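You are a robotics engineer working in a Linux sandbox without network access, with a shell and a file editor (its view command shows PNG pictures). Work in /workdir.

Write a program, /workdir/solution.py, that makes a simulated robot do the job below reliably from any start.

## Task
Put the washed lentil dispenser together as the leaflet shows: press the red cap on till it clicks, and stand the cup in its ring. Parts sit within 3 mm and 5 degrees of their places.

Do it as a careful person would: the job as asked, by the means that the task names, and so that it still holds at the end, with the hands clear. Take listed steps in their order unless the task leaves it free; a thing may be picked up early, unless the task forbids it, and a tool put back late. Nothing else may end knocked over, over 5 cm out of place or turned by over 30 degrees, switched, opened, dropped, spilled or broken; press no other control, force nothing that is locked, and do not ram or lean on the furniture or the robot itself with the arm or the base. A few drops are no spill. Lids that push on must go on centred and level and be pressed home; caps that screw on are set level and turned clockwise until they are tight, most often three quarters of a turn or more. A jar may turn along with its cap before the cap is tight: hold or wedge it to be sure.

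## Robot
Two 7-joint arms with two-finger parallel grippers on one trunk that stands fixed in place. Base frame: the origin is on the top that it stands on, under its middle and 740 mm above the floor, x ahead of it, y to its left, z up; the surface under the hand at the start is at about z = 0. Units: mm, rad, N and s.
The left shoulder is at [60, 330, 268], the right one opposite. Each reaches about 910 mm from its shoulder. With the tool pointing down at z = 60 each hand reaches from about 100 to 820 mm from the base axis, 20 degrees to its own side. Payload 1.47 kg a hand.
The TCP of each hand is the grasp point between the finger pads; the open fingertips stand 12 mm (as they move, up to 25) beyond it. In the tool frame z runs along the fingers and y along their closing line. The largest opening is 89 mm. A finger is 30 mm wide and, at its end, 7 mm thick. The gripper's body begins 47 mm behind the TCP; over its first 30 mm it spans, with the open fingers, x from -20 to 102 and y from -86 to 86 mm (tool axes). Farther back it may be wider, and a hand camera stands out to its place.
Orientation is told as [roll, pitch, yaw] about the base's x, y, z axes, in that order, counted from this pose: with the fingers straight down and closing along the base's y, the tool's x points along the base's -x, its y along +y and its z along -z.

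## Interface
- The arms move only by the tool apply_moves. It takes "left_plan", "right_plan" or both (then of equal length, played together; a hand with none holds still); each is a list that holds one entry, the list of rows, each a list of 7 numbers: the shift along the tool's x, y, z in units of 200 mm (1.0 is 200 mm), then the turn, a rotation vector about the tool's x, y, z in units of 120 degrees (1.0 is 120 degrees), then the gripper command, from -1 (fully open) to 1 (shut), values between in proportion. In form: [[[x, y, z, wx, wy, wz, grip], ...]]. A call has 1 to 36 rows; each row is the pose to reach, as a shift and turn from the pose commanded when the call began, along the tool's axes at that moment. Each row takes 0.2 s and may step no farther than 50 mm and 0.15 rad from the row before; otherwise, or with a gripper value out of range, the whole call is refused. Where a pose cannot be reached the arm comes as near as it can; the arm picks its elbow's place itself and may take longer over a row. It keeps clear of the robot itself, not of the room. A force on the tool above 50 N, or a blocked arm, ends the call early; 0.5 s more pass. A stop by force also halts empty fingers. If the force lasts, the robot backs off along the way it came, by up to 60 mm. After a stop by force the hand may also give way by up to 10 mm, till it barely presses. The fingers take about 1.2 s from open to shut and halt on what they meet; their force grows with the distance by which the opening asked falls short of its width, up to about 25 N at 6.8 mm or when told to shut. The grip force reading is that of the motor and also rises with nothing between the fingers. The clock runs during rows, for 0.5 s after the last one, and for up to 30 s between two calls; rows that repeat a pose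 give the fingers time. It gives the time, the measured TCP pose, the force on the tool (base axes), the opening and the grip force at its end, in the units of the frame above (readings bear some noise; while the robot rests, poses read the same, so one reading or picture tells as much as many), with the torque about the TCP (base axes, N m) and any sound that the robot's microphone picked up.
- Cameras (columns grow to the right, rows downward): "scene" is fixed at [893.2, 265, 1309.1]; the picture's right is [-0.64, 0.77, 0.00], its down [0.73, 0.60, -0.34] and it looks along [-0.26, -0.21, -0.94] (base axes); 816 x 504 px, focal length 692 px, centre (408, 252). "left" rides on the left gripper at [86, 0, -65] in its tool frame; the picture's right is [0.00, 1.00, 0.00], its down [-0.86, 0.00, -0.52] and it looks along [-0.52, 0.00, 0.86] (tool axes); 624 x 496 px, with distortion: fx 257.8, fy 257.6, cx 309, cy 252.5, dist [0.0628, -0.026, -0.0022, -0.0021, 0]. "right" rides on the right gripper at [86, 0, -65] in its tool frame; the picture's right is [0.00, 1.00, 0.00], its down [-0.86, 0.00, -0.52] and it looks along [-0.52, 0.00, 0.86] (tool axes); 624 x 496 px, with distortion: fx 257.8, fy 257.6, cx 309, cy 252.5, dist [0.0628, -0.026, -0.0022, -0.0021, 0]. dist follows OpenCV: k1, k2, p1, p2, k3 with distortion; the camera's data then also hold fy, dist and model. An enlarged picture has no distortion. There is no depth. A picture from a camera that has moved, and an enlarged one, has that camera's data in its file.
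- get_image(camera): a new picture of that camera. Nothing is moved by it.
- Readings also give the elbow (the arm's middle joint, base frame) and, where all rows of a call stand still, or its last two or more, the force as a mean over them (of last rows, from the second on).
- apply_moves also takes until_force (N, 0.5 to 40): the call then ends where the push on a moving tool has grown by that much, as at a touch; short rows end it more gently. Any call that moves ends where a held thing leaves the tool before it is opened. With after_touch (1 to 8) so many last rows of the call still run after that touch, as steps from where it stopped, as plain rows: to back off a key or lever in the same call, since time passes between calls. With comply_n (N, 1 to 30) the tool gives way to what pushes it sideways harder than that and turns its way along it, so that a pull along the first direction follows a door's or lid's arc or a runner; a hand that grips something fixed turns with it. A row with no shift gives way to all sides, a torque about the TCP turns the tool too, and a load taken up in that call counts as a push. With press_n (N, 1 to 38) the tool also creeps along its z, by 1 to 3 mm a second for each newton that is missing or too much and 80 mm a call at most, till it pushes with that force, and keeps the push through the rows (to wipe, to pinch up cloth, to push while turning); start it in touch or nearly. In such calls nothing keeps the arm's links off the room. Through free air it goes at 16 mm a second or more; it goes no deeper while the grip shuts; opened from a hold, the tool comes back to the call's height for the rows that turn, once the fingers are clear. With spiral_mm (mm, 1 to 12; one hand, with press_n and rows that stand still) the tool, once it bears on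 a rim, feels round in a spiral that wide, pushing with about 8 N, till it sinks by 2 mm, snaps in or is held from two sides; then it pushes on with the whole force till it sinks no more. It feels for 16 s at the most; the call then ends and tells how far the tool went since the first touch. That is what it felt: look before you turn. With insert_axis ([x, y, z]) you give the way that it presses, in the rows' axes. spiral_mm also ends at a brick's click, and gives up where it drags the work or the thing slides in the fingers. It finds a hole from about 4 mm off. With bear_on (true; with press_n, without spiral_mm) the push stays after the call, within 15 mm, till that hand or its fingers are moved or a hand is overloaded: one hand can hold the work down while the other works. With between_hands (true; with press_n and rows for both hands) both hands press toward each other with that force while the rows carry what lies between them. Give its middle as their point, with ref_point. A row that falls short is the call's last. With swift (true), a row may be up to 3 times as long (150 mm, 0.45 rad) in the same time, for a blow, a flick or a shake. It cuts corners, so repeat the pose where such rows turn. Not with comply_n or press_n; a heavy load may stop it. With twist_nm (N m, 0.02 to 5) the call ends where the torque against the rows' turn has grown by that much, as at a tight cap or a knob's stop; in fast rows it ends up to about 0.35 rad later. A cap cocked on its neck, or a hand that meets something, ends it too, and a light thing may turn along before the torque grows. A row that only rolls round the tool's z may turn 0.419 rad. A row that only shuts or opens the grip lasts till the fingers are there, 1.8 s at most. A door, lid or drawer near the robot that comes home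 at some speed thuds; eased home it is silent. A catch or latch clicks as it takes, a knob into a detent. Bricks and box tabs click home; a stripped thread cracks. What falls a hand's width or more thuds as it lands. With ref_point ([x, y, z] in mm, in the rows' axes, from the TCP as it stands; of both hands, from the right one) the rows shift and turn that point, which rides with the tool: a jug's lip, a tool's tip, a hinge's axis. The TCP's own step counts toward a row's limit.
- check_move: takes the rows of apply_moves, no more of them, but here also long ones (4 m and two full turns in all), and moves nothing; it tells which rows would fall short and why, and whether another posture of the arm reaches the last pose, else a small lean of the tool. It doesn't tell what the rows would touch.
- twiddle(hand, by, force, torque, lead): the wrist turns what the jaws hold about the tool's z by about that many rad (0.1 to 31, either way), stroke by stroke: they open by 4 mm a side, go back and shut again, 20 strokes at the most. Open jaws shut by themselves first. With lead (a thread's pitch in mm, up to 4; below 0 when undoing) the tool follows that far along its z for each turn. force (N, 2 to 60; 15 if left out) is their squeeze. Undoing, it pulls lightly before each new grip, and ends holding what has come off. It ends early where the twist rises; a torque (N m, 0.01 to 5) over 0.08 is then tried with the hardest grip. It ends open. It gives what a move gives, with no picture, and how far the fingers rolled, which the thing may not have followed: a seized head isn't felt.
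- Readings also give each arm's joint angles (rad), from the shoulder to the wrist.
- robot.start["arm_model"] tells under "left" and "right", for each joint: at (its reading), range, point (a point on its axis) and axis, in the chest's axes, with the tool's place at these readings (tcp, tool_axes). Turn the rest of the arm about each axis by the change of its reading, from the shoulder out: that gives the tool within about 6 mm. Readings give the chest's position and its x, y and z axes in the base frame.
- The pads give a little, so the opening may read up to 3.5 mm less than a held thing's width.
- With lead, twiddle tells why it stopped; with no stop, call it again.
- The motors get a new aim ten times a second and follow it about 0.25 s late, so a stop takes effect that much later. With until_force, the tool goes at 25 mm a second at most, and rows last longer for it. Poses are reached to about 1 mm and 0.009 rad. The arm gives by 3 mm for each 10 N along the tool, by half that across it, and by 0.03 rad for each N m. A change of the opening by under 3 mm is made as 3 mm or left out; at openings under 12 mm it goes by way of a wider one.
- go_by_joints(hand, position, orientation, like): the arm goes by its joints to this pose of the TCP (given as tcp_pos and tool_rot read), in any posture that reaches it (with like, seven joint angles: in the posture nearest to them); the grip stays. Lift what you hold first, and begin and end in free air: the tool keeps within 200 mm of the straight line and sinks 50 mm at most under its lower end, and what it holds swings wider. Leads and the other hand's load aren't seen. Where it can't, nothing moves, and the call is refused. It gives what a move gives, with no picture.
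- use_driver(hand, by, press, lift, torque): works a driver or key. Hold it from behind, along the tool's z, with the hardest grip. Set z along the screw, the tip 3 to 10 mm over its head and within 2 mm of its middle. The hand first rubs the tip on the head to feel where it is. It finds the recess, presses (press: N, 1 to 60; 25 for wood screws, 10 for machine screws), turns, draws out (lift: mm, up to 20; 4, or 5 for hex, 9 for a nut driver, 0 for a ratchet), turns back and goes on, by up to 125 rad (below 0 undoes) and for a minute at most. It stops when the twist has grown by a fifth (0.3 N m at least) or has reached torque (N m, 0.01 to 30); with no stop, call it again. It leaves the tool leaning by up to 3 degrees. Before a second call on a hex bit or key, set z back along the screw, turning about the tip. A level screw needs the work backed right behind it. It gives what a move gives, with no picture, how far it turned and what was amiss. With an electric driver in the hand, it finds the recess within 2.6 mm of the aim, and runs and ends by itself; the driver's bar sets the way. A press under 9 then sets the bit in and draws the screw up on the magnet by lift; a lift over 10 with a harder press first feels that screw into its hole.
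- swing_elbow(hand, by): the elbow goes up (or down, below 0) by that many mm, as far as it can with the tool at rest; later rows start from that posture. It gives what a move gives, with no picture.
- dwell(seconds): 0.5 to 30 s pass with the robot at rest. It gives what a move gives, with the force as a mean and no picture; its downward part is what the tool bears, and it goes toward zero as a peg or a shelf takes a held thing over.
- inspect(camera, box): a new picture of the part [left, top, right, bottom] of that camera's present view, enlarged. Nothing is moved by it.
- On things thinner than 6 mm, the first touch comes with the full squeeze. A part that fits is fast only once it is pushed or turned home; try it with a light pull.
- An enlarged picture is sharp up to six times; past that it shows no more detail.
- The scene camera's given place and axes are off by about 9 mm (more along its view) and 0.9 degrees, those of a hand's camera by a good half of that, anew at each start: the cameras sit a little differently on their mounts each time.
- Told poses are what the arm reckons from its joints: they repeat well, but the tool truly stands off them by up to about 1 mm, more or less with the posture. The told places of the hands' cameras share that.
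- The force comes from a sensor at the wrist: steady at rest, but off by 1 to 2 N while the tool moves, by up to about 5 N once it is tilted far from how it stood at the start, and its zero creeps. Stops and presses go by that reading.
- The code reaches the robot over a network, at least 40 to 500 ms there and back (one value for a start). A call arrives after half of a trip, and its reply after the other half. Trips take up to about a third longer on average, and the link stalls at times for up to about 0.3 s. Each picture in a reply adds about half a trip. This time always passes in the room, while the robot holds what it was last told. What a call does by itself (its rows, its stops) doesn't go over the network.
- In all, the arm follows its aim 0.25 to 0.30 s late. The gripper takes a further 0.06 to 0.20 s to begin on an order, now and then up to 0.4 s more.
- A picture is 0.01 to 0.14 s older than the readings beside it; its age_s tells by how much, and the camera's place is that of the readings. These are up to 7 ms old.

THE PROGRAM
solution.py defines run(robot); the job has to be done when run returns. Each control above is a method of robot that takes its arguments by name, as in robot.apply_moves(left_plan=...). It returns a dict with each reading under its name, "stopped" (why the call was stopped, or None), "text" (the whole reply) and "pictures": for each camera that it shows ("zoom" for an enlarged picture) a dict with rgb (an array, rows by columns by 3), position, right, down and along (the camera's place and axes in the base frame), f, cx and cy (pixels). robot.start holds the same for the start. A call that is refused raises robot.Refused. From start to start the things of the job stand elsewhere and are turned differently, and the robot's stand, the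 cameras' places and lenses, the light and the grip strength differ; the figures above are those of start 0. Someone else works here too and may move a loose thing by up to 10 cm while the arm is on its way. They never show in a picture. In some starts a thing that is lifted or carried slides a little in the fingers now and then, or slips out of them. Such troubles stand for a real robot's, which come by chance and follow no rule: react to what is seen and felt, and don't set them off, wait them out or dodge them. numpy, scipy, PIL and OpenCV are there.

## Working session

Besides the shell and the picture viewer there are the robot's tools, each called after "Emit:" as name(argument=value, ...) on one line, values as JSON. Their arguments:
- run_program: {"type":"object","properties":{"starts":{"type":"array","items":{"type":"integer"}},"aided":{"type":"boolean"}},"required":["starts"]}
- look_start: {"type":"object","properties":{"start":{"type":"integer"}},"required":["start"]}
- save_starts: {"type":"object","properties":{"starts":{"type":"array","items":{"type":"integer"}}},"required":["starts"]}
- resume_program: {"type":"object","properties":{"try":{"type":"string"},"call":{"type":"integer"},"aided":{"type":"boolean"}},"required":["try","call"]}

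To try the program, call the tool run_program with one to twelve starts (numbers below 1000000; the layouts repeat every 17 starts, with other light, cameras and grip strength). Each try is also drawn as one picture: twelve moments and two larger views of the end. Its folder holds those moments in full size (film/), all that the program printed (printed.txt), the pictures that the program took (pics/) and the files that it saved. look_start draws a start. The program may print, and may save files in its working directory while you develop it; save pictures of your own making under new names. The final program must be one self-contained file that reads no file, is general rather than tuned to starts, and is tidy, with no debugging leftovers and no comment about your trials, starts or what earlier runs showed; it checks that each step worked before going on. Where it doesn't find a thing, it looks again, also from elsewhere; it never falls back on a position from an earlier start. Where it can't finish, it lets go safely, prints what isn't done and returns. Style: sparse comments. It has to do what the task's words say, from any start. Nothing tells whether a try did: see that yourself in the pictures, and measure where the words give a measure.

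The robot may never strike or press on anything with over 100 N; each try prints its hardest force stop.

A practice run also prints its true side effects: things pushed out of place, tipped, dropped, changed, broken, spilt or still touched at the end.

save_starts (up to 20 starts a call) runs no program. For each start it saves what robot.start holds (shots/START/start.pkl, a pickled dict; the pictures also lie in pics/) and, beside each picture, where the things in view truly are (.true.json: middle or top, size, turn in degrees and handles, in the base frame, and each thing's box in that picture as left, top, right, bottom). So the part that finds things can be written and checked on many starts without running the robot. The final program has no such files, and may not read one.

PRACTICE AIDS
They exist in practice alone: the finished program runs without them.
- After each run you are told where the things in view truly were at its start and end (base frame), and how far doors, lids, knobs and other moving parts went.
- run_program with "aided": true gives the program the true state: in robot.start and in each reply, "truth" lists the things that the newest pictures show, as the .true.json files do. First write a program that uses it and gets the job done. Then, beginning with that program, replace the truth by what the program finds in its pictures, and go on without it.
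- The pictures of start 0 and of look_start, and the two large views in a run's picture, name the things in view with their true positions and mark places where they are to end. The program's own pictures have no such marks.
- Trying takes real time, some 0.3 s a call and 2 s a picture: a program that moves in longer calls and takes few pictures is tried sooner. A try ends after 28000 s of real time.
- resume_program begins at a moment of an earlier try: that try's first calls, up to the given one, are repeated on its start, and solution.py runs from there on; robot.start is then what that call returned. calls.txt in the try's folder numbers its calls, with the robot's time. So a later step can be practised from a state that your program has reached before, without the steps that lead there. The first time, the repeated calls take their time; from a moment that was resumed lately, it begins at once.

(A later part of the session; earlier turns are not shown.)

View /workdir/view/m.png

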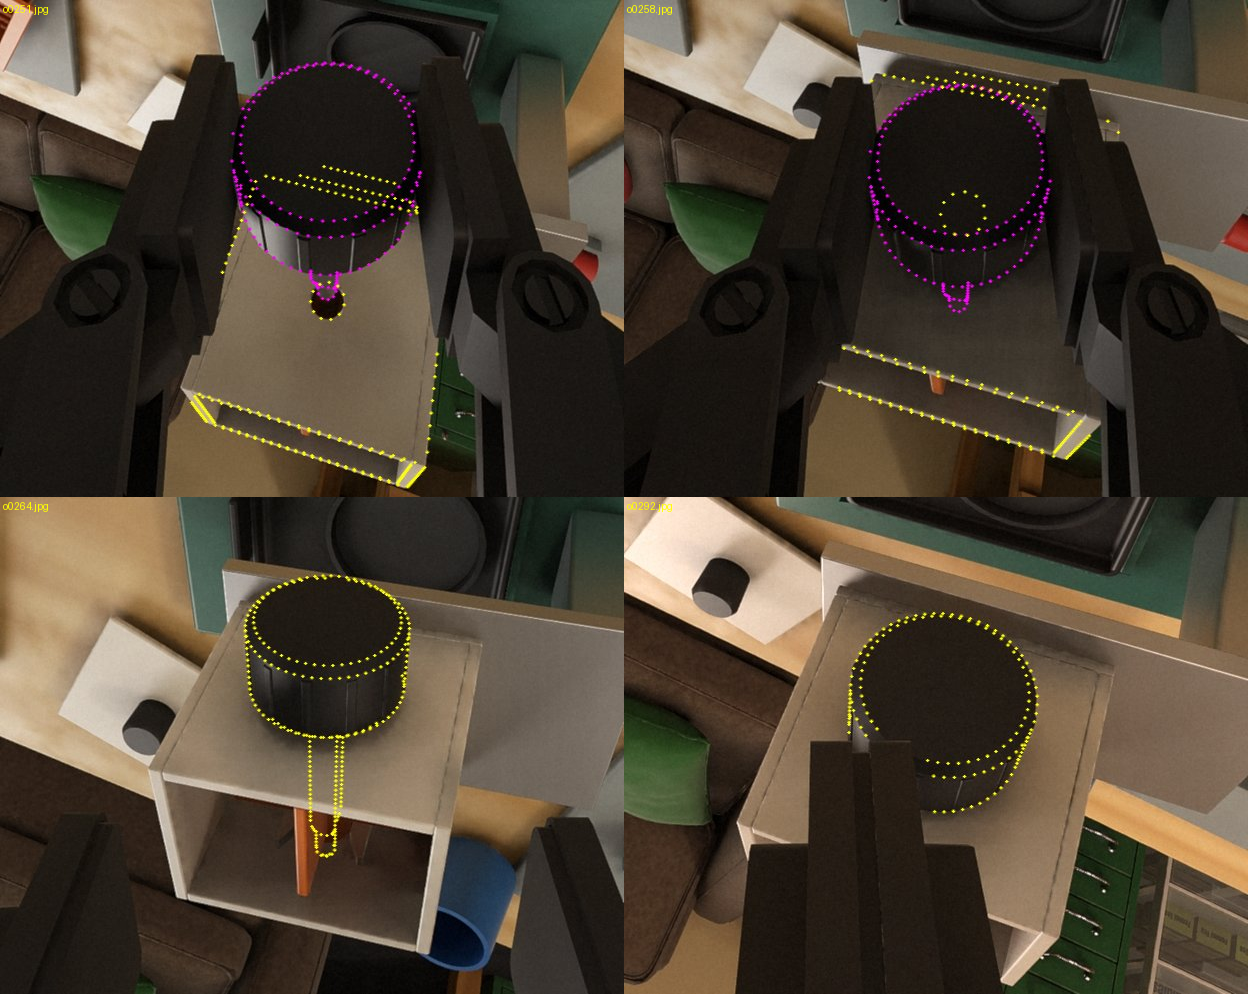

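```bash
cd /workdir/dev; wc -l *.py; cat a_geom.py b_models.py
```

```text
   110 a_geom.py
   321 b_models.py
     4 build.py
    46 c_view.py
   224 c_vision.py
    61 d_grips.py
   125 d_kin.py
    22 data.py
   257 e_arm.py
   113 f_plan.py
    25 fake.py
   129 g_eyes.py
   175 g_job.py
    14 mont.py
    20 t_cal.py
    29 t_cal0.py
    19 t_dims.py
    34 t_find.py
    33 t_fit1.py
    12 t_grip.py
    20 t_hop.py
    28 t_kin.py
    12 t_kin2.py
    72 t_par.py
    31 t_plan.py
    15 t_plan2.py
    20 t_sh.py
   152 t_shape.py
    37 x_base.py
    32 x_collect.py
    80 x_log.py
  2272 total
"""Assembles the lentil dispenser: parts are found by matching edge models to hand-camera pictures."""
from collections import namedtuple
from itertools import product

import cv2
import numpy as np
from scipy.ndimage import median_filter
from scipy.optimize import least_squares
from scipy.sparse.csgraph import dijkstra
from scipy.spatial import ConvexHull
from scipy.spatial.transform import Rotation

# ---------------------------------------------------------------- geometry

X, Y, Z = np.eye(3)
DOWN = np.diag([-1.0, 1.0, -1.0, 1.0])
RNG = np.random.default_rng(1)


class Setback(Exception):
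    """A step did not go as planned."""


class Missing(Setback):
    """A thing is not where it was thought to be."""

    def __init__(self, name):
        super().__init__(f"the {name} is not where it should be")
        self.name = name


def norm(v):
    return np.linalg.norm(v, axis=-1)


def unit(v):
    v = np.asarray(v, float)
    return v / (norm(v)[..., None] + 1e-12)


def pose(p=(0, 0, 0), R=np.eye(3)):
    T = np.eye(4)
    T[:3, 3], T[:3, :3] = p, R
    return T


def at(x=0.0, y=0.0, z=0.0):
    return pose((x, y, z))


def rot(w):
    return cv2.Rodrigues(np.asarray(w, float))[0]


def turn(axis, degrees):
    return pose(R=rot(unit(axis) * np.radians(degrees)))


def rotvec(R):
    return Rotation.from_matrix(R).as_rotvec()


def inv(T):
    return np.linalg.inv(T)


def apply(T, points):
    points = np.asarray(points, float)
    if points.ndim == 1:
        return T[..., :3, :3] @ points + T[..., :3, 3]
    return points @ np.swapaxes(T[..., :3, :3], -1, -2) + T[..., None, :3, 3]


def nudged(T, step):
    """T after a shift and a turn about its own origin, both along the outer axes."""
    return pose(T[:3, 3] + step[:3], rot(step[3:]) @ T[:3, :3])


def difference(A, B):
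    return np.r_[B[:3, 3] - A[:3, 3], rotvec(B[:3, :3] @ A[:3, :3].T)]


def apart(A, B):
    """Distance in mm and angle in degrees between two poses."""
    step = difference(A, B)
    return norm(step[:3]), np.degrees(norm(step[3:]))


def near(A, B, mm, degrees):
    distance, angle = apart(A, B)
    return distance <= mm and angle <= degrees


def between(A, B, mm, radians=0.1):
    """Poses from A (left out) to B in steps no larger than the given ones."""
    step = difference(A, B)
    count = int(max(1, np.ceil(norm(step[:3]) / mm - 1e-6), np.ceil(norm(step[3:]) / radians)))
    return [nudged(A, step * k / count) for k in range(1, count + 1)]


def heading(v):
    return np.degrees(np.arctan2(v[1], v[0]))


def angle(a, b):
    return np.degrees(np.arccos(np.clip(unit(a) @ unit(b), -1, 1)))


def spins(axis, count):
    return [turn(axis, 360 * k / count) for k in range(count)]


# ---------------------------------------------------------------- shapes

def rect(x0, x1, y0, y1, z):
    return np.array([(x0, y0, z), (x1, y0, z), (x1, y1, z), (x0, y1, z)], float)


def square(a, b, z):
    return rect(-a, a, -b, b, z)


def circle(centre, axis, radius, count):
    u = unit(np.cross(axis, (0.3, 0.5, 0.8)))
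    turns = np.arange(count)[:, None] * 2 * np.pi / count
    return np.asarray(centre) + radius * (u * np.cos(turns) + np.cross(axis, u) * np.sin(turns))


class Shape:
    """Edge samples to match in pictures, and convex solids that hide them and can be hit."""

    def __init__(self, pitch=3.0, clear=False):
        self.pitch, self.clear = pitch, clear
        self.samples = np.zeros((0, 7))
        self.corners = np.zeros((0, 3))
        self.solids, self.bounds = [], []

    def line(self, a, b, radius=0.0):
        a, b = np.asarray(a, float), np.asarray(b, float)
        count = max(2, round(norm(b - a) / self.pitch))
        points = np.linspace(a, b, count + 2)[1:-1]
        self.samples = np.r_[self.samples, np.c_[points, [[*unit(b - a), radius]] * count]]

    def loop(self, *outlines):
        for corners in outlines:
            for k in range(len(corners)):
                self.line(corners[k - 1], corners[k])

    def rounded(self, corners, radius):
        for k, side in product(range(len(corners)), (-1, 1)):
            self.line(corners[k - 1], corners[k], side * radius)

    def join(self, A, B):
        for a, b in zip(A, B):
            self.line(a, b)

    def ring(self, centre, axis, radius):
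        points = circle(centre, axis, radius, max(10, round(6.3 * radius / self.pitch)))
        along = unit(np.cross(axis, points - centre))
        self.samples = np.r_[self.samples, np.c_[points, along, np.zeros(len(points))]]

    def solid(self, *outlines):
        points = np.concatenate(outlines)
        self.solids.append(np.unique(ConvexHull(points).equations.round(4), axis=0))
        self.bounds.append((points.min(0), points.max(0)))
        self.corners = np.r_[self.corners, points]
        self.low, self.high = self.corners.min(0), self.corners.max(0)
        self.centre = (self.low + self.high) / 2
        self.radius = norm(self.corners - self.centre).max()

    def block(self, x0, x1, y0, y1, z0, z1):
        self.solid(rect(x0, x1, y0, y1, z0), rect(x0, x1, y0, y1, z1))

    def box(self, x0, x1, y0, y1, z0, z1):
        low, high = rect(x0, x1, y0, y1, z0), rect(x0, x1, y0, y1, z1)
        self.loop(low, high)
        self.join(low, high)
        self.solid(low, high)

    def walls(self, *outlines):
        for k in range(len(outlines[0])):
            self.solid(*[corners[[k - 1, k]] for corners in outlines])

    def rod(self, a, b, radius, ends=(0, 0)):
        """A cylinder from a to b with chamfered ends."""
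        axis = unit(np.subtract(b, a))
        start, stop = a + axis * ends[0], b - axis * ends[1]
        self.line(start, stop, radius)
        self.line(start, stop, -radius)
        rims = {(*start, radius), (*stop, radius), (*a, radius - ends[0]), (*b, radius - ends[1])}
        for rim in sorted(rims):
            self.ring(rim[:3], axis, rim[3])
        self.solid(*[circle(rim[:3], axis, rim[3], 14) for rim in rims])

    def outline(self, eye, every=1):
        """Edge points, their directions and their visibility, as seen from one or many eyes."""
        points, along, r = np.split(self.samples[::every], [3, 6], axis=1)
        out = eye[..., None, :] - points
        out = out - along * (out * along).sum(-1, keepdims=True)
        share = np.minimum(np.abs(r) / norm(out)[..., None], 0.99)
        points = points + r * np.cross(along, unit(out)) * np.sqrt(1 - share ** 2) + np.abs(r) * share * unit(out)
        return points, along, ~self.hides(points, eye)

    def hides(self, points, eye, grown=-0.3):
        hidden = np.zeros(points.shape[:-1], bool)
        for planes in [] if self.clear else self.solids:
            height = points @ planes[:, :3].T + planes[:, 3] - grown
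            slope = (eye[..., None, :] - points) @ planes[:, :3].T + 1e-9
            crossing = -height / slope
            hidden |= np.where(slope < 0, crossing, 0).max(-1).clip(0) < np.where(slope > 0, crossing, 1).min(-1)
        return hidden

    def distance(self, points):
        least = np.inf
        for planes, (low, high) in zip(self.solids, self.bounds):
            height = (points @ planes[:, :3].T + planes[:, 3]).max(-1)
            outside = norm(points - points.clip(low, high))
            least = np.minimum(least, np.where(outside > 0, np.maximum(outside, height), height))
        return least


def stand_shape():
    s = Shape(4)
    s.rounded(square(66.5, 89, 3.5), 3.5)
    s.rounded(square(66.5, 89, 9.5), 3.5)
    s.solid(square(68, 90.5, 0), square(70, 92.5, 3.5), square(70, 92.5, 9.5), square(68, 90.5, 13))
    shelf = [rect(-36, 36, -37.4, 80.7, z) for z in (97.4, 102.6)]
    hole = [rect(-23.7, 23.7, -22, 27.4, z) for z in (97.4, 102.6)]
    s.loop(*shelf, *hole)
    s.walls(*shelf, *hole)
    s.box(-19.5, 19.5, 62, 80.3, 13, 97.4)
    for k in (-1, 1):
        rail = [np.array([(47 * k, -66, z), (47 * k, 46.8, z), (41.8 * k, 46.8, z), (41.8 * k, -50, z)])
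                for z in (13, 20.5)]
        s.loop(rail[1])
        s.solid(*rail)
    s.box(-41.8, 41.8, 43.5, 46.8, 13, 20.5)
    return s


def tray_shape():
    s = Shape()
    s.rounded(rect(-39.5, 39.5, -46.6, 50.5, 9.7), 0.9)
    s.rounded(rect(-39.7, 39.7, -46.7, 50.7, 1), 0.9)
    s.walls(*[rect(-39.5 - e, 39.5 + e, -46.6 - e, 50.5 + e, z) for e in (-1, 1) for z in (0, 10)])
    s.block(-40.5, 40.5, -47.5, 51.5, 0, 2)
    s.ring((0, 11.5, 7), Z, 30.7)
    s.ring((0, 11.5, 7), Z, 28.3)
    s.box(-15.7, 15.7, -51.7, -48.8, 9, 21.3)
    return s


def housing_shape():
    s = Shape()
    low, high, inner = square(27, 35, 14), square(27, 35, 80), square(23.6, 31.6, 80)
    s.loop(low, high, inner)
    s.join(low, high)
    s.walls(low, high, inner, square(23.7, 31.7, 14))
    spigot = [square(16.6, 16.6, 0), square(23.3, 23.3, 9), square(23.3, 23.3, 14)]
    s.loop(*spigot[:2])
    s.solid(*spigot)
    for k in (-1, 1):
        s.ring((27 * k, 0, 48.2), X, 5.3)
    return s


def wheel_shape():
    s = Shape(2)
    s.rod(-23 * X, 23 * X, 6.9)
    for k in (-1, 1):
        s.loop(square(3.9, 3.9, 23 * k)[:, ::-1])
        s.box(-18.5, 18.5, -1.3, 1.3, 7 * k, 28 * k)
        s.box(-18.5, 18.5, 7 * k, 28 * k, -1.3, 1.3)
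    return s


def axle_shape():
    s = Shape(2)
    s.rod(0 * X, 22 * X, 19, (2, 2))
    s.rod(-3 * X, 0 * X, 5)
    shaft = [square(a, a, x)[:, ::-1] for a, x in ((3.6, -3), (3.6, -50.5), (2.4, -55.4))]
    s.join(*shaft[:2])
    s.join(*shaft[1:])
    s.solid(*shaft)
    s.rod(-66.4 * X, -55.4 * X, 2.8, (1, 0))
    return s


def cap_shape():
    s = Shape(1.2)
    s.rod(-18 * X, 0 * X, 11, (2, 0))
    s.ring(0 * X, X, 3)
    return s


def hopper_shape():
    s = Shape(clear=True)
    levels = [square(30.2, 38.5, 0), square(30.2, 38.5, 10.5), square(41.9, 41.9, 37), square(41.9, 41.9, 92)]
    inner = square(39.3, 39.3, 92)
    s.loop(levels[0], levels[3], inner, square(23.5, 31.6, 10.5))
    s.join(*levels[2:])
    s.join(*levels[1:3])
    s.walls(*levels[2:], inner, square(39.3, 39.3, 37))
    s.solid(*levels[:3])
    return s


def sieve_shape():
    s = Shape()
    flange, inner = [square(44, 44, z) for z in (18, 21)], square(35.2, 35.2, 21)
    s.loop(*flange, inner, square(37.5, 37.5, 0))
    s.walls(*flange, inner, square(35.2, 35.2, 18))
    s.walls(*[square(a, a, z) for a in (35.2, 37.5) for z in (0, 18)])
    for x in np.linspace(-26.4, 26.4, 7):
        for k in (-1, 1):
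            s.line((x + 2 * k, -35, 3), (x + 2 * k, 35, 3))
    s.block(-35, 35, -35, 35, 0, 3)
    return s


def lid_shape():
    s = Shape()
    s.rounded(square(43.6, 43.6, 7.4), 1.4)
    s.rounded(square(43.6, 43.6, 8.6), 1.4)
    s.solid(square(44.3, 44.3, 6), square(45, 45, 8), square(44.3, 44.3, 10))
    s.block(-34, 34, -34, 34, 0, 6)
    s.pitch = 1.5
    s.rod(10 * Z, 30 * Z, 12, (0, 2))
    return s


def cup_shape():
    s = Shape(2.5)
    s.rod(0 * Z, 50 * Z, 25)
    s.ring(50 * Z, Z, 21.9)
    s.box(-2.2, 2.2, -75, -25, 28, 49)
    return s


def board_shape():
    s = Shape(8)
    s.loop(square(135, 140, 8.7))
    s.block(-135, 135, -140, 140, 0, 9)
    return s


def leaflet_shape():
    s = Shape(10)
    face = np.array([(-210, -96, 2), (210, -96, 2), (210, 46, 264), (-210, 46, 264)])
    s.loop(face)
    s.solid(face, face + 4 * Y)
    s.solid(face, square(210, 97, 0))
    return s


def basket_shape():
    s = Shape(8)
    for (a, b), k in product(((110, 145), (104, 139)), (-1, 1)):
        s.line((k * a, -115, 89), (k * a, 115, 89))
        s.line((-80, k * b, 89), (80, k * b, 89))
    s.walls(*[square(a, b, z) for a, b in ((110, 145), (104, 139)) for z in (0, 90)])
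    s.block(-104, 104, -139, 139, 0, 85)
    return s


def blocks_shape(*blocks):
    s = Shape()
    for block in blocks:
        s.block(*block)
    return s


SHAPES = {
    "stand": stand_shape(), "tray": tray_shape(), "housing": housing_shape(), "wheel": wheel_shape(),
    "axle": axle_shape(), "cap": cap_shape(), "hopper": hopper_shape(), "sieve": sieve_shape(),
    "lid": lid_shape(), "cup": cup_shape(), "leaflet": leaflet_shape(), "basket": basket_shape(),
    "left board": board_shape(), "right board": board_shape(),
    "wheel rest": blocks_shape((19, 24, -13, 13, -31, 0), (-24, -19, -13, 13, -31, 0)),
    "axle rest": blocks_shape((2, 20, -22, 22, -19, -11), (-45, -35, -9, 9, -19, 2)),
    "cap rest": blocks_shape((-17, -1, -16.5, 16.5, -11, -3.3)),
    "room": blocks_shape((-400, 450, 640, 900, 0, 600), (-200, 40, -70, 70, 0, 900)),
    "unseen": blocks_shape((100, 800, -800, 640, 0, 115), (110, 200, -260, 260, 0, 270)),
}

# How a thing is searched for: its colour, the width and height of that patch, how far the patch may lie from its
# middle, its usual and its upset attitudes, the yaws that look different, and its tilt on a board's edge.
Kind = namedtuple("Kind", "colour patch height span usual upset yaws tip sure", defaults=[0.42])
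LEVEL, OVER = np.eye(4), turn(X, 180)
KINDS = {
    "stand": Kind("green", 170, 13, 70, [LEVEL], [], 360, 0),
    "leaflet": Kind("white", 300, 130, 110, [turn(Z, 50)], [], 80, 0),
    "basket": Kind("green", 130, 60, 110, [LEVEL], [], 180, 0),
    "sieve": Kind("orange", 85, 22, 24, [LEVEL], [OVER], 180, 8),
    "wheel": Kind("orange", 45, 38, 15, [turn(X, a) for a in range(-30, 60, 15)], [turn(Y, 90)], 180, 0),
    "cup": Kind("blue", 55, 35, 42, [LEVEL], [turn(Y, 90), turn(Y, -90), turn(X, -90), turn(X, 40), OVER], 360, 15),
    "cap": Kind("red", 20, 18, 10, [LEVEL], [turn(Y, 90), turn(Y, -90)], 360, 0),
    "tray": Kind("black", 90, 14, 26, [LEVEL], [turn(X, 186)], 360, 6),
    "lid": Kind("white", 90, 15, 30, [LEVEL], [turn(X, 155), turn(X + Y, 160)], 90, 8),
    "housing": Kind("white", 75, 70, 42, [LEVEL], [turn(X, 90), turn(Y, 90), OVER], 180, 8, 0.47),
    "axle": Kind("black", 30, 30, 44, [LEVEL, turn(Y, -14)], [turn(Y, 90)], 360, 0),
    "hopper": Kind("clear", 85, 55, 40, [LEVEL], [turn(X, 90), turn(Y, 90), OVER], 180, 11, 0.33),
    "left board": Kind("grey", 270, 9, 70, [LEVEL], [], 180, 0, 0.3),
    "right board": Kind("grey", 270, 9, 70, [LEVEL], [], 180, 0, 0.3),
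}

# Each part, in the leaflet's order: what it sits on, where, and the turns that leave it the same.
Seat = namedtuple("Seat", "mate T turns")
SEATS = {
    "tray": Seat("stand", at(0, -8.5, 13), [LEVEL]),
    "housing": Seat("stand", at(0, 2.7, 89), spins(Z, 2)),
    "wheel": Seat("housing", at(z=48), [a @ b for a, b in product(spins(X, 4), spins(Z, 2))]),
    "axle": Seat("housing", at(27.3, 0, 48), spins(X, 4)),
    "cap": Seat("housing", at(-28, 0, 48), spins(X, 24)),
    "hopper": Seat("housing", at(z=70), spins(Z, 2)),
    "sieve": Seat("hopper", at(z=74), spins(Z, 2)),
    "lid": Seat("sieve", at(z=15), spins(Z, 4)),
    "cup": Seat("tray", at(0, 11.5, 2), [LEVEL]),
}

# Ways in: the part's offsets from its seat, ending where it is lined up and about to enter.
WAYS_IN = {
    "tray": [[(0, -run, 130), (0, -run, 12)] for run in (110, 70, 35)],
    "housing": [[(0, 0, 65), (0, 0, 20)]],
    "wheel": [[(0, 0, 95), (0, 0, 63)]],
    "axle": [[(76, 0, 60), (76, 0, 0)]],
    "cap": [[(-22, 0, 60), (-22, 0, 0)]],
    "hopper": [[(0, 0, 55), (0, 0, 16)]],
    "sieve": [[(0, 0, 65), (0, 0, 25)]],
    "lid": [[(0, 0, 60), (0, 0, 14)]],
    "cup": [[(x, y, 130), (x, y, 15), (0, 0, 15)] for x, y in ((90, 0), (-90, 0), (75, -35), (-75, -35))],
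}
```

```bash
cd /workdir/dev; cat e_arm.py f_plan.py
```

```text
class World:
    """Where things are believed to be."""

    def __init__(self):
        self.places = {"room": np.eye(4), "unseen": np.eye(4)}
        self.fitted = []

    def room(self, balls, skip=(), enough=50.0):
        """Least distance between each set of balls and the things, as far as it is less than enough."""
        flat = balls.reshape(-1, 4)
        room = np.minimum(flat[:, 2] - flat[:, 3], enough)
        for name, T in self.places.items():
            if name not in skip:
                shape, local = SHAPES[name], apply(inv(T), flat[:, :3])
                close = norm(local - local.clip(shape.low, shape.high)) - flat[:, 3] < room
                room[close] = np.minimum(room[close], shape.distance(local[close]) - flat[close, 3])
        return room.reshape(balls.shape[:-1]).min(-1)

    def covers(self, T):
        """The things that may hide something at this place."""
        return {name: place for name, place in self.places.items()
                if name in ("stand", *SEATS) and norm((place - T)[:2, 3]) < 100 + SHAPES[name].radius}


# ---------------------------------------------------------------- arms

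TRAVEL_ROOM = 18.0
JOINT_WEIGHTS = np.array([1.0, 1.0, 0.7, 0.7, 0.5, 0.5, 0.25])


def downward(azimuth, pitch=0.0, side=0.0):
    """The hand from above, its camera toward the azimuth and its fingers swung that way by the pitch."""
    return turn(Z, azimuth) @ turn(Y, -pitch) @ turn(X, 180 + side)


class Link:
    """Passes calls to the robot and keeps its latest readings."""

    def __init__(self, robot):
        self.robot, self.reading, self.last = robot, dict(robot.start), None

    def call(self, control, **arguments):
        try:
            reply = getattr(self.robot, control)(**arguments)
        except self.robot.Refused as refusal:
            raise Setback(f"{control} was refused: {refusal}")
        self.reading.update(reply)
        self.last = control
        return reply


class Arm:
    def __init__(self, link, world, side):
        start = link.reading
        self.link, self.world, self.side, self.other = link, world, side, None
        chest = pose(start["chest position"], rot(rotvec(np.array(start["chest axes"]).T)))
        self.chain = Chain(start["arm_model"][side], chest)
        self.lens = {key: value for key, value in start["pictures"][side].items() if key != "rgb"}
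        self.size = np.array(start["pictures"][side]["rgb"].shape[1::-1])
        self.mount = inv(self.T) @ camera_pose(self.lens)
        self.correction = np.eye(4)
        self.opening = OPEN
        self.held, self.hold, self.pinch = None, None, None
        self.outward = np.sign(self.chain.shoulder[1])
        homes = self.chain.postures((pose(self.chain.shoulder + (290, 10 * self.outward, 130)) @ downward(0))[None])[0]
        self.home = homes[self.strain(homes).argmin()]
        self.parked = self.balls(self.home)

    def read(self, name):
        return np.array(self.link.reading[f"{self.side}_{name}"], float)

    @property
    def T(self):
        return pose(self.read("tcp_pos"), Rotation.from_euler("xyz", self.read("tool_rot")).as_matrix()) @ DOWN

    @property
    def q(self):
        return self.read("joint angles")

    @property
    def gap(self):
        return float(self.read("finger_gap"))

    @property
    def force(self):
        return self.read("wrist_force")

    def hand(self):
        balls = hand_balls(self.gap)
        return balls if self.held is None else np.r_[balls, load_balls(self.held, self.hold)]

    def balls(self, q=None):
        q = self.q if q is None else q
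        base = [(*self.chain.shoulder[:2], z, 80) for z in (70, 170, 270)]
        return np.r_[carried(self.chain.forward(q)[0], self.hand()), self.chain.link_balls(q), base]

    def room(self, q):
        """Least distance of the arm, hand and load from everything else, for each posture."""
        hand = carried(self.chain.forward(q)[0], self.hand())
        whole = np.concatenate([hand, self.chain.link_balls(q)], -2)
        return np.min([self.world.room(whole), ball_room(whole, self.other.balls()),
                       ball_room(hand, self.balls()[-3:])], axis=0)

    def strain(self, q):
        """A cost for awkward postures and for those in which the shoulder brushes the leaflet."""
        others = set(SHAPES) - {"leaflet" if "leaflet" in self.world.places else "unseen"}
        return self.chain.strain(q) + 0.08 * (8 - self.world.room(self.chain.shoulder_balls(q), others, 8))

    def route(self, goal):
        """Postures that lead to the goal through free space, found on a lazily checked roadmap."""
        ends = np.array([self.q, goal])
        tools, slack = self.chain.forward(ends)[0], np.minimum(self.room(ends) - 2, TRAVEL_ROOM)
        raised = [self.chain.follow(ends, at(z=rise) @ tools, 6, 200.0)[0] for rise in (50, 110, 190)]
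        known = np.concatenate([ends, *raised])
        spread = RNG.dirichlet(np.full(8, 0.3), 150) @ known + RNG.normal(0, 0.3, (150, 7)) - 0.2 * np.eye(7)[1]
        nodes = np.r_[known[2:], spread]
        nodes = np.r_[ends, nodes[(self.chain.margin(nodes) > 0.1) & (self.room(nodes) > TRAVEL_ROOM + 5)]]
        lengths = norm((nodes[:, None] - nodes) * JOINT_WEIGHTS) + 0.2
        checked = set()
        while len(checked) < 500:
            before = dijkstra(lengths, indices=1, return_predecessors=True)[1]
            if before[0] < 0:
                break
            path = [0]
            while path[-1] != 1:
                path.append(before[path[-1]])
            for a, b in zip(path, path[1:]):
                if (a, b) not in checked:
                    checked |= {(a, b), (b, a)}
                    qs = np.linspace(nodes[a], nodes[b], 2 + int(lengths[a, b] / 0.03))
                    needed = (slack + 60 * norm((qs[:, None] - ends) * JOINT_WEIGHTS)).min(1)
                    if (self.room(qs) < np.minimum(needed, TRAVEL_ROOM)).any():
                        lengths[a, b] = lengths[b, a] = 0
                        break
            else:
                return nodes[path]
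        raise Setback(f"no free way for the {self.side} arm")

    def travel(self, goal):
        route = self.route(goal)
        for a, b in zip(route, route[1:]):
            legs = int(np.ceil((np.abs(b - a) / (0.7, 0.7, 0.9, 0.9, 1.2, 1.2, 2.8)).max()))
            for q in np.linspace(a, b, legs + 1)[1:]:
                T = self.chain.forward(q)[0] @ DOWN
                angles = Rotation.from_matrix(T[:3, :3]).as_euler("xyz")
                try:
                    stopped = self.link.call("go_by_joints", hand=self.side, position=T[:3, 3].tolist(),
                                             orientation=angles.tolist(), like=q.tolist())["stopped"]
                except Setback:
                    stopped = self.play(self.chain.forward(np.linspace(self.q, q, 37)[1:])[0])
                if stopped:
                    raise Setback(f"the {self.side} arm was stopped: {stopped}")

    def visit(self, tools):
        """Goes to the first of these tool poses that is easy to reach."""
        tools = np.array(tools)
        q, miss = self.chain.follow(self.chain.postures(tools), tools[:, None])
        room = self.room(q)
        cost = 0.3 * np.arange(len(tools))[:, None] + 0.3 * norm((q - self.q) * JOINT_WEIGHTS) + self.strain(q)
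        cost = np.where((miss < 1) & (room > TRAVEL_ROOM), cost + 20 / room.clip(1, 60), np.inf).ravel()
        if cost.min() == np.inf:
            raise Setback(f"the {self.side} arm cannot get there")
        self.travel(q.reshape(-1, 7)[cost.argmin()])

    def park(self):
        if np.abs(self.q - self.home).max() > 0.2:
            self.travel(self.home)

    def azimuth(self, point):
        return heading(point - self.chain.shoulder)

    def aimed(self, orientation, point, distance):
        """The tool pose of that orientation from which the camera sees the point clear of the fingers."""
        return pose(point) @ orientation @ pose(-apply(self.mount, distance * unit((0, -0.2, 1))))

    def look(self, points):
        """An enlarged picture that holds these points."""
        if self.link.last not in ("dwell", "inspect"):
            self.link.call("dwell", seconds=0.5)
        local = apply(inv(self.T @ self.mount @ self.correction), points)
        flat = np.clip(local[:, :2] / np.maximum(local[:, 2:], 1), -1.3, 1.3)
        squares = (flat ** 2).sum(1, keepdims=True)
        k1, k2 = self.lens.get("dist", (0, 0))[:2]
        pixels = self.lens["f"] * flat * (1 + k1 * squares + k2 * squares ** 2) + (self.lens["cx"], self.lens["cy"])
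        low, high = np.clip(pixels.min(0), 0, self.size), np.clip(pixels.max(0), 0, self.size)
        half = np.clip(((high - low) / self.size).max(), 1 / 7, 0.95) * self.size / 2
        middle = np.clip((low + high) / 2, half, self.size - half)
        reply = self.link.call("inspect", camera=self.side, box=[*map(float, middle - half), *map(float, middle + half)])
        balls = hand_balls(self.gap)
        return View(reply["pictures"]["zoom"], self.correction, carried(self.T, balls[balls[:, 2] > -60]))

    def assess(self, paths, hands, skip):
        """A cost and the postures for each path of straight tool moves; the cost is infinite where it can't be done."""
        costs, postures = np.full(len(paths), np.inf), np.zeros((*paths.shape[:2], 7))
        live = np.flatnonzero((paths[:, :, 2, 2] < -0.25).all(1)
                              & (norm(apply(paths, -150 * Z) - self.chain.shoulder) < 790).all(1))
        if not len(live):
            return costs, postures
        dense = np.concatenate(np.linspace(paths[live, :-1], paths[live, 1:], 6), axis=1)
        room = self.world.room(carried(dense, hands[live, None]), [*skip, "unseen"], 10).min(1)
        live, room = live[room > 0.6], room[room > 0.6]
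        if not len(live):
            return costs, postures
        q, track, cost = self.chain.postures(paths[live, 0]), [], 0
        for k in range(paths.shape[1]):
            q, miss = self.chain.follow(q, paths[live, k, None], 4)
            links = self.chain.link_balls(q)
            free = np.minimum(self.world.room(links, ["unseen"]), ball_room(links, self.other.parked))
            swing = np.abs(q - track[-1]).max(-1) if track else 0 * miss
            possible = (miss < 0.3) & (free > 10) & (swing < 0.9)
            cost = np.maximum(cost, np.where(possible, self.strain(q) + 10 / free.clip(1, 50), np.inf))
            track.append(q)
        costs[live] = cost.min(1) + 1.5 / room.clip(1, 10) + 1.5 * (1 + paths[live, 0, 2, 2])
        postures[live] = np.stack(track, 2)[np.arange(len(live)), cost.argmin(1)]
        return costs, postures

    def rows(self, poses):
        grip = 1 - 2 * self.opening / OPEN
        local = inv(self.T) @ np.array(poses)
        turns = rotvec(local[:, :3, :3]) / np.radians(120)
        return [np.c_[local[:, :3, 3] / 200, turns, np.full(len(local), grip)].tolist()]

    def play(self, poses, **options):
        return self.link.call("apply_moves", **{f"{self.side}_plan": self.rows(poses)}, **options)["stopped"]

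    def move(self, goal, step=30.0, **options):
        """A straight move; tells why it stopped, if it did."""
        while True:
            poses = between(self.T, goal, step)
            stopped = self.play(poses[:36], **options)
            if stopped or len(poses) <= 36:
                return stopped

    def glide(self, goal, step=30.0, **options):
        stopped = self.move(goal, step, **options)
        if stopped or not near(self.T, goal, 5, 2):
            raise Setback(f"the {self.side} hand fell short: {stopped}")

    def settle(self, goal):
        for _ in range(3):
            if not near(self.T, goal, 0.2, 0.15):
                self.glide(goal, 10)

    def grip(self, opening):
        if opening != self.opening:
            self.opening = opening
            self.play([self.T])

    def rise(self):
        """Goes straight up until there is room to travel."""
        for _ in range(4):
            goal = at(z=35) @ self.T
            if self.room(self.q[None])[0] > TRAVEL_ROOM or self.chain.follow(self.q, goal, 4)[1] > 1:
                return
            self.move(goal)


# ---------------------------------------------------------------- choosing grips and ways

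Way = namedtuple("Way", "cost arm grip tools postures part offsets")
LIFT = at(z=140)


def cheapest(ways):
    return min(ways, key=lambda way: way.cost, default=None)


def used(ways, arm):
    return list({id(way.grip): way.grip for way in ways if way.arm is arm}.values())


def followed(firsts, seconds):
    """Those of the first ways after which one of the second can follow in the same grip, at the cost of both."""
    costs = {(way.arm, id(way.grip)): way.cost for way in sorted(seconds, key=lambda way: -way.cost)}
    return [way._replace(cost=way.cost + costs[way.arm, id(way.grip)])
            for way in firsts if (way.arm, id(way.grip)) in costs]


def aloft(T):
    return at(z=max(0, 175 - T[2, 3])) @ T


def rate(arm, options, skip):
    """The possible ones among ways that have no postures yet."""
    if not options:
        return []
    widths = {(way.grip.opening, way.grip.width + 1) for way in options}
    hands = {pair: np.r_[hand_balls(pair[0]), finger_balls(pair[1])] for pair in widths}
    hands = np.array([hands[way.grip.opening, way.grip.width + 1] for way in options])
    costs, postures = arm.assess(np.array([way.tools for way in options]), hands, skip)
    return [way._replace(cost=way.cost + cost, postures=q)
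            for way, cost, q in zip(options, costs, postures) if cost < np.inf]


def ways_to_take(arm, name, places, grips):
    """Ways to come down on the part at each of these places and lift it; backward, they set it down."""
    options = []
    for T, grip, S in product(places, grips, SEATS[name].turns):
        G = T @ S @ grip.T
        if G[2, 2] < -0.25:
            tools = [aloft(G @ BACK_OFF), G @ BACK_OFF, G, LIFT @ G]
            options.append(Way(grip.cost, arm, grip, tools, None, T @ S, None))
    return rate(arm, options, [name])


def ways_to_fit(arm, name, seat, grips):
    """Ways to bring the part to its seat and draw the hand back."""
    options, loose = [], [other for other in SEATS if other not in arm.world.fitted and other != name]
    for k, offsets in enumerate(WAYS_IN[name]):
        stops = np.array([seat @ pose(offset) for offset in [*offsets, (0, 0, 0)]])
        swept = load_balls(name, np.concatenate(np.linspace(stops[:-1], stops[1:], 6)))
        if arm.world.room(swept, set(SHAPES) - {"leaflet", *loose}).min() > 4:
            for grip, S in product(grips, SEATS[name].turns):
                G = stops @ S @ grip.T
                if G[0, 2, 2] < -0.25:
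                    tools = [*G, G[-1] @ BACK_OFF, aloft(G[-1] @ BACK_OFF)]
                    options.append(Way(1.5 * k * (name == "tray"), arm, grip, tools, None, S, offsets))
    return rate(arm, options, [name])


def finger_on(face, orientation):
    """The tool pose of that orientation whose shut fingertips touch the middle of a face that looks along +x."""
    corners = np.array(list(product((-14, 14), (-6.5, 6.5), [fingertip(0) - 1])))
    depth = apply(orientation, corners)[:, 0]
    touching = corners[depth < depth.min() + 2].mean(0)
    return face @ at(apply(orientation, touching)[0] - depth.min() + 1, 0, 0) @ orientation @ pose(-touching)


def ways_to_push(arm, face):
    """Ways to set the shut fingers on a face."""
    options, shut = [], Grip(None, 0, 0, 0)
    for lean, side, roll in product((12, 25, 40, 55), range(-60, 61, 20), range(0, 360, 90)):
        orientation = turn(X, side) @ turn(Y, lean) @ downward(roll)
        tools = [finger_on(face @ at(*offset), orientation) for offset in ((30, 0, 55), (18, 0, 0), (0, 0, 0))]
        options.append(Way(0.3 * (roll == 180), arm, shut, tools, None, orientation, None))
    return rate(arm, options, ["axle", "cap"])


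def with_backing(way, backings):
    """The cheapest backing way that keeps clear of this way's arm, and the cost of the two."""
    def body(one, k):
        return np.r_[carried(one.tools[k], hand_balls(one.grip.opening)), one.arm.chain.link_balls(one.postures[k])]

    if not backings:
        return np.inf, None
    own = np.concatenate([body(way, k) for k in (1, 2)])
    room = ball_room(np.array([np.r_[body(backing, 0), body(backing, 2)] for backing in backings]), own)
    costs = np.where(room > 6, np.array([backing.cost for backing in backings]) + 25 / room.clip(1, 40), np.inf)
    return way.cost + costs.min(), backings[costs.argmin()]


def free_places(world, name, count=60):
    """Level places, on a board or on the bare table, where the part could be set down with room round it."""
    shape, places = SHAPES[name], []
    attitude = {"wheel": turn(X, 45), "axle": turn(Y, -13.5)}.get(name, LEVEL) @ pose(-shape.centre)
    attitude = at(z=-apply(attitude, shape.corners)[:, 2].min()) @ attitude
    foot = circle((0, 0, 4), Z, norm(apply(attitude, shape.corners)[:, :2]).max() + 8, 12)
    boards = [board for board in world.places if "board" in board]
    for _ in range(3000):
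        T = at(RNG.uniform(360, 610), RNG.uniform(-400, 400)) @ turn(Z, RNG.uniform(0, 360))
        rim = apply(T, foot)
        raised = sum((SHAPES[board].distance(apply(inv(world.places[board]), rim)) < 0 for board in boards), np.zeros(12))
        above = np.c_[np.r_[rim, T[None, :3, 3]] + 30 * Z, np.zeros(13)]
        if raised.min() == raised.max() and world.room(above, [name, "unseen", *boards]) > 22:
            places.append(at(z=9 * raised[0]) @ T @ attitude)
            if len(places) == count:
                break
    return places
```

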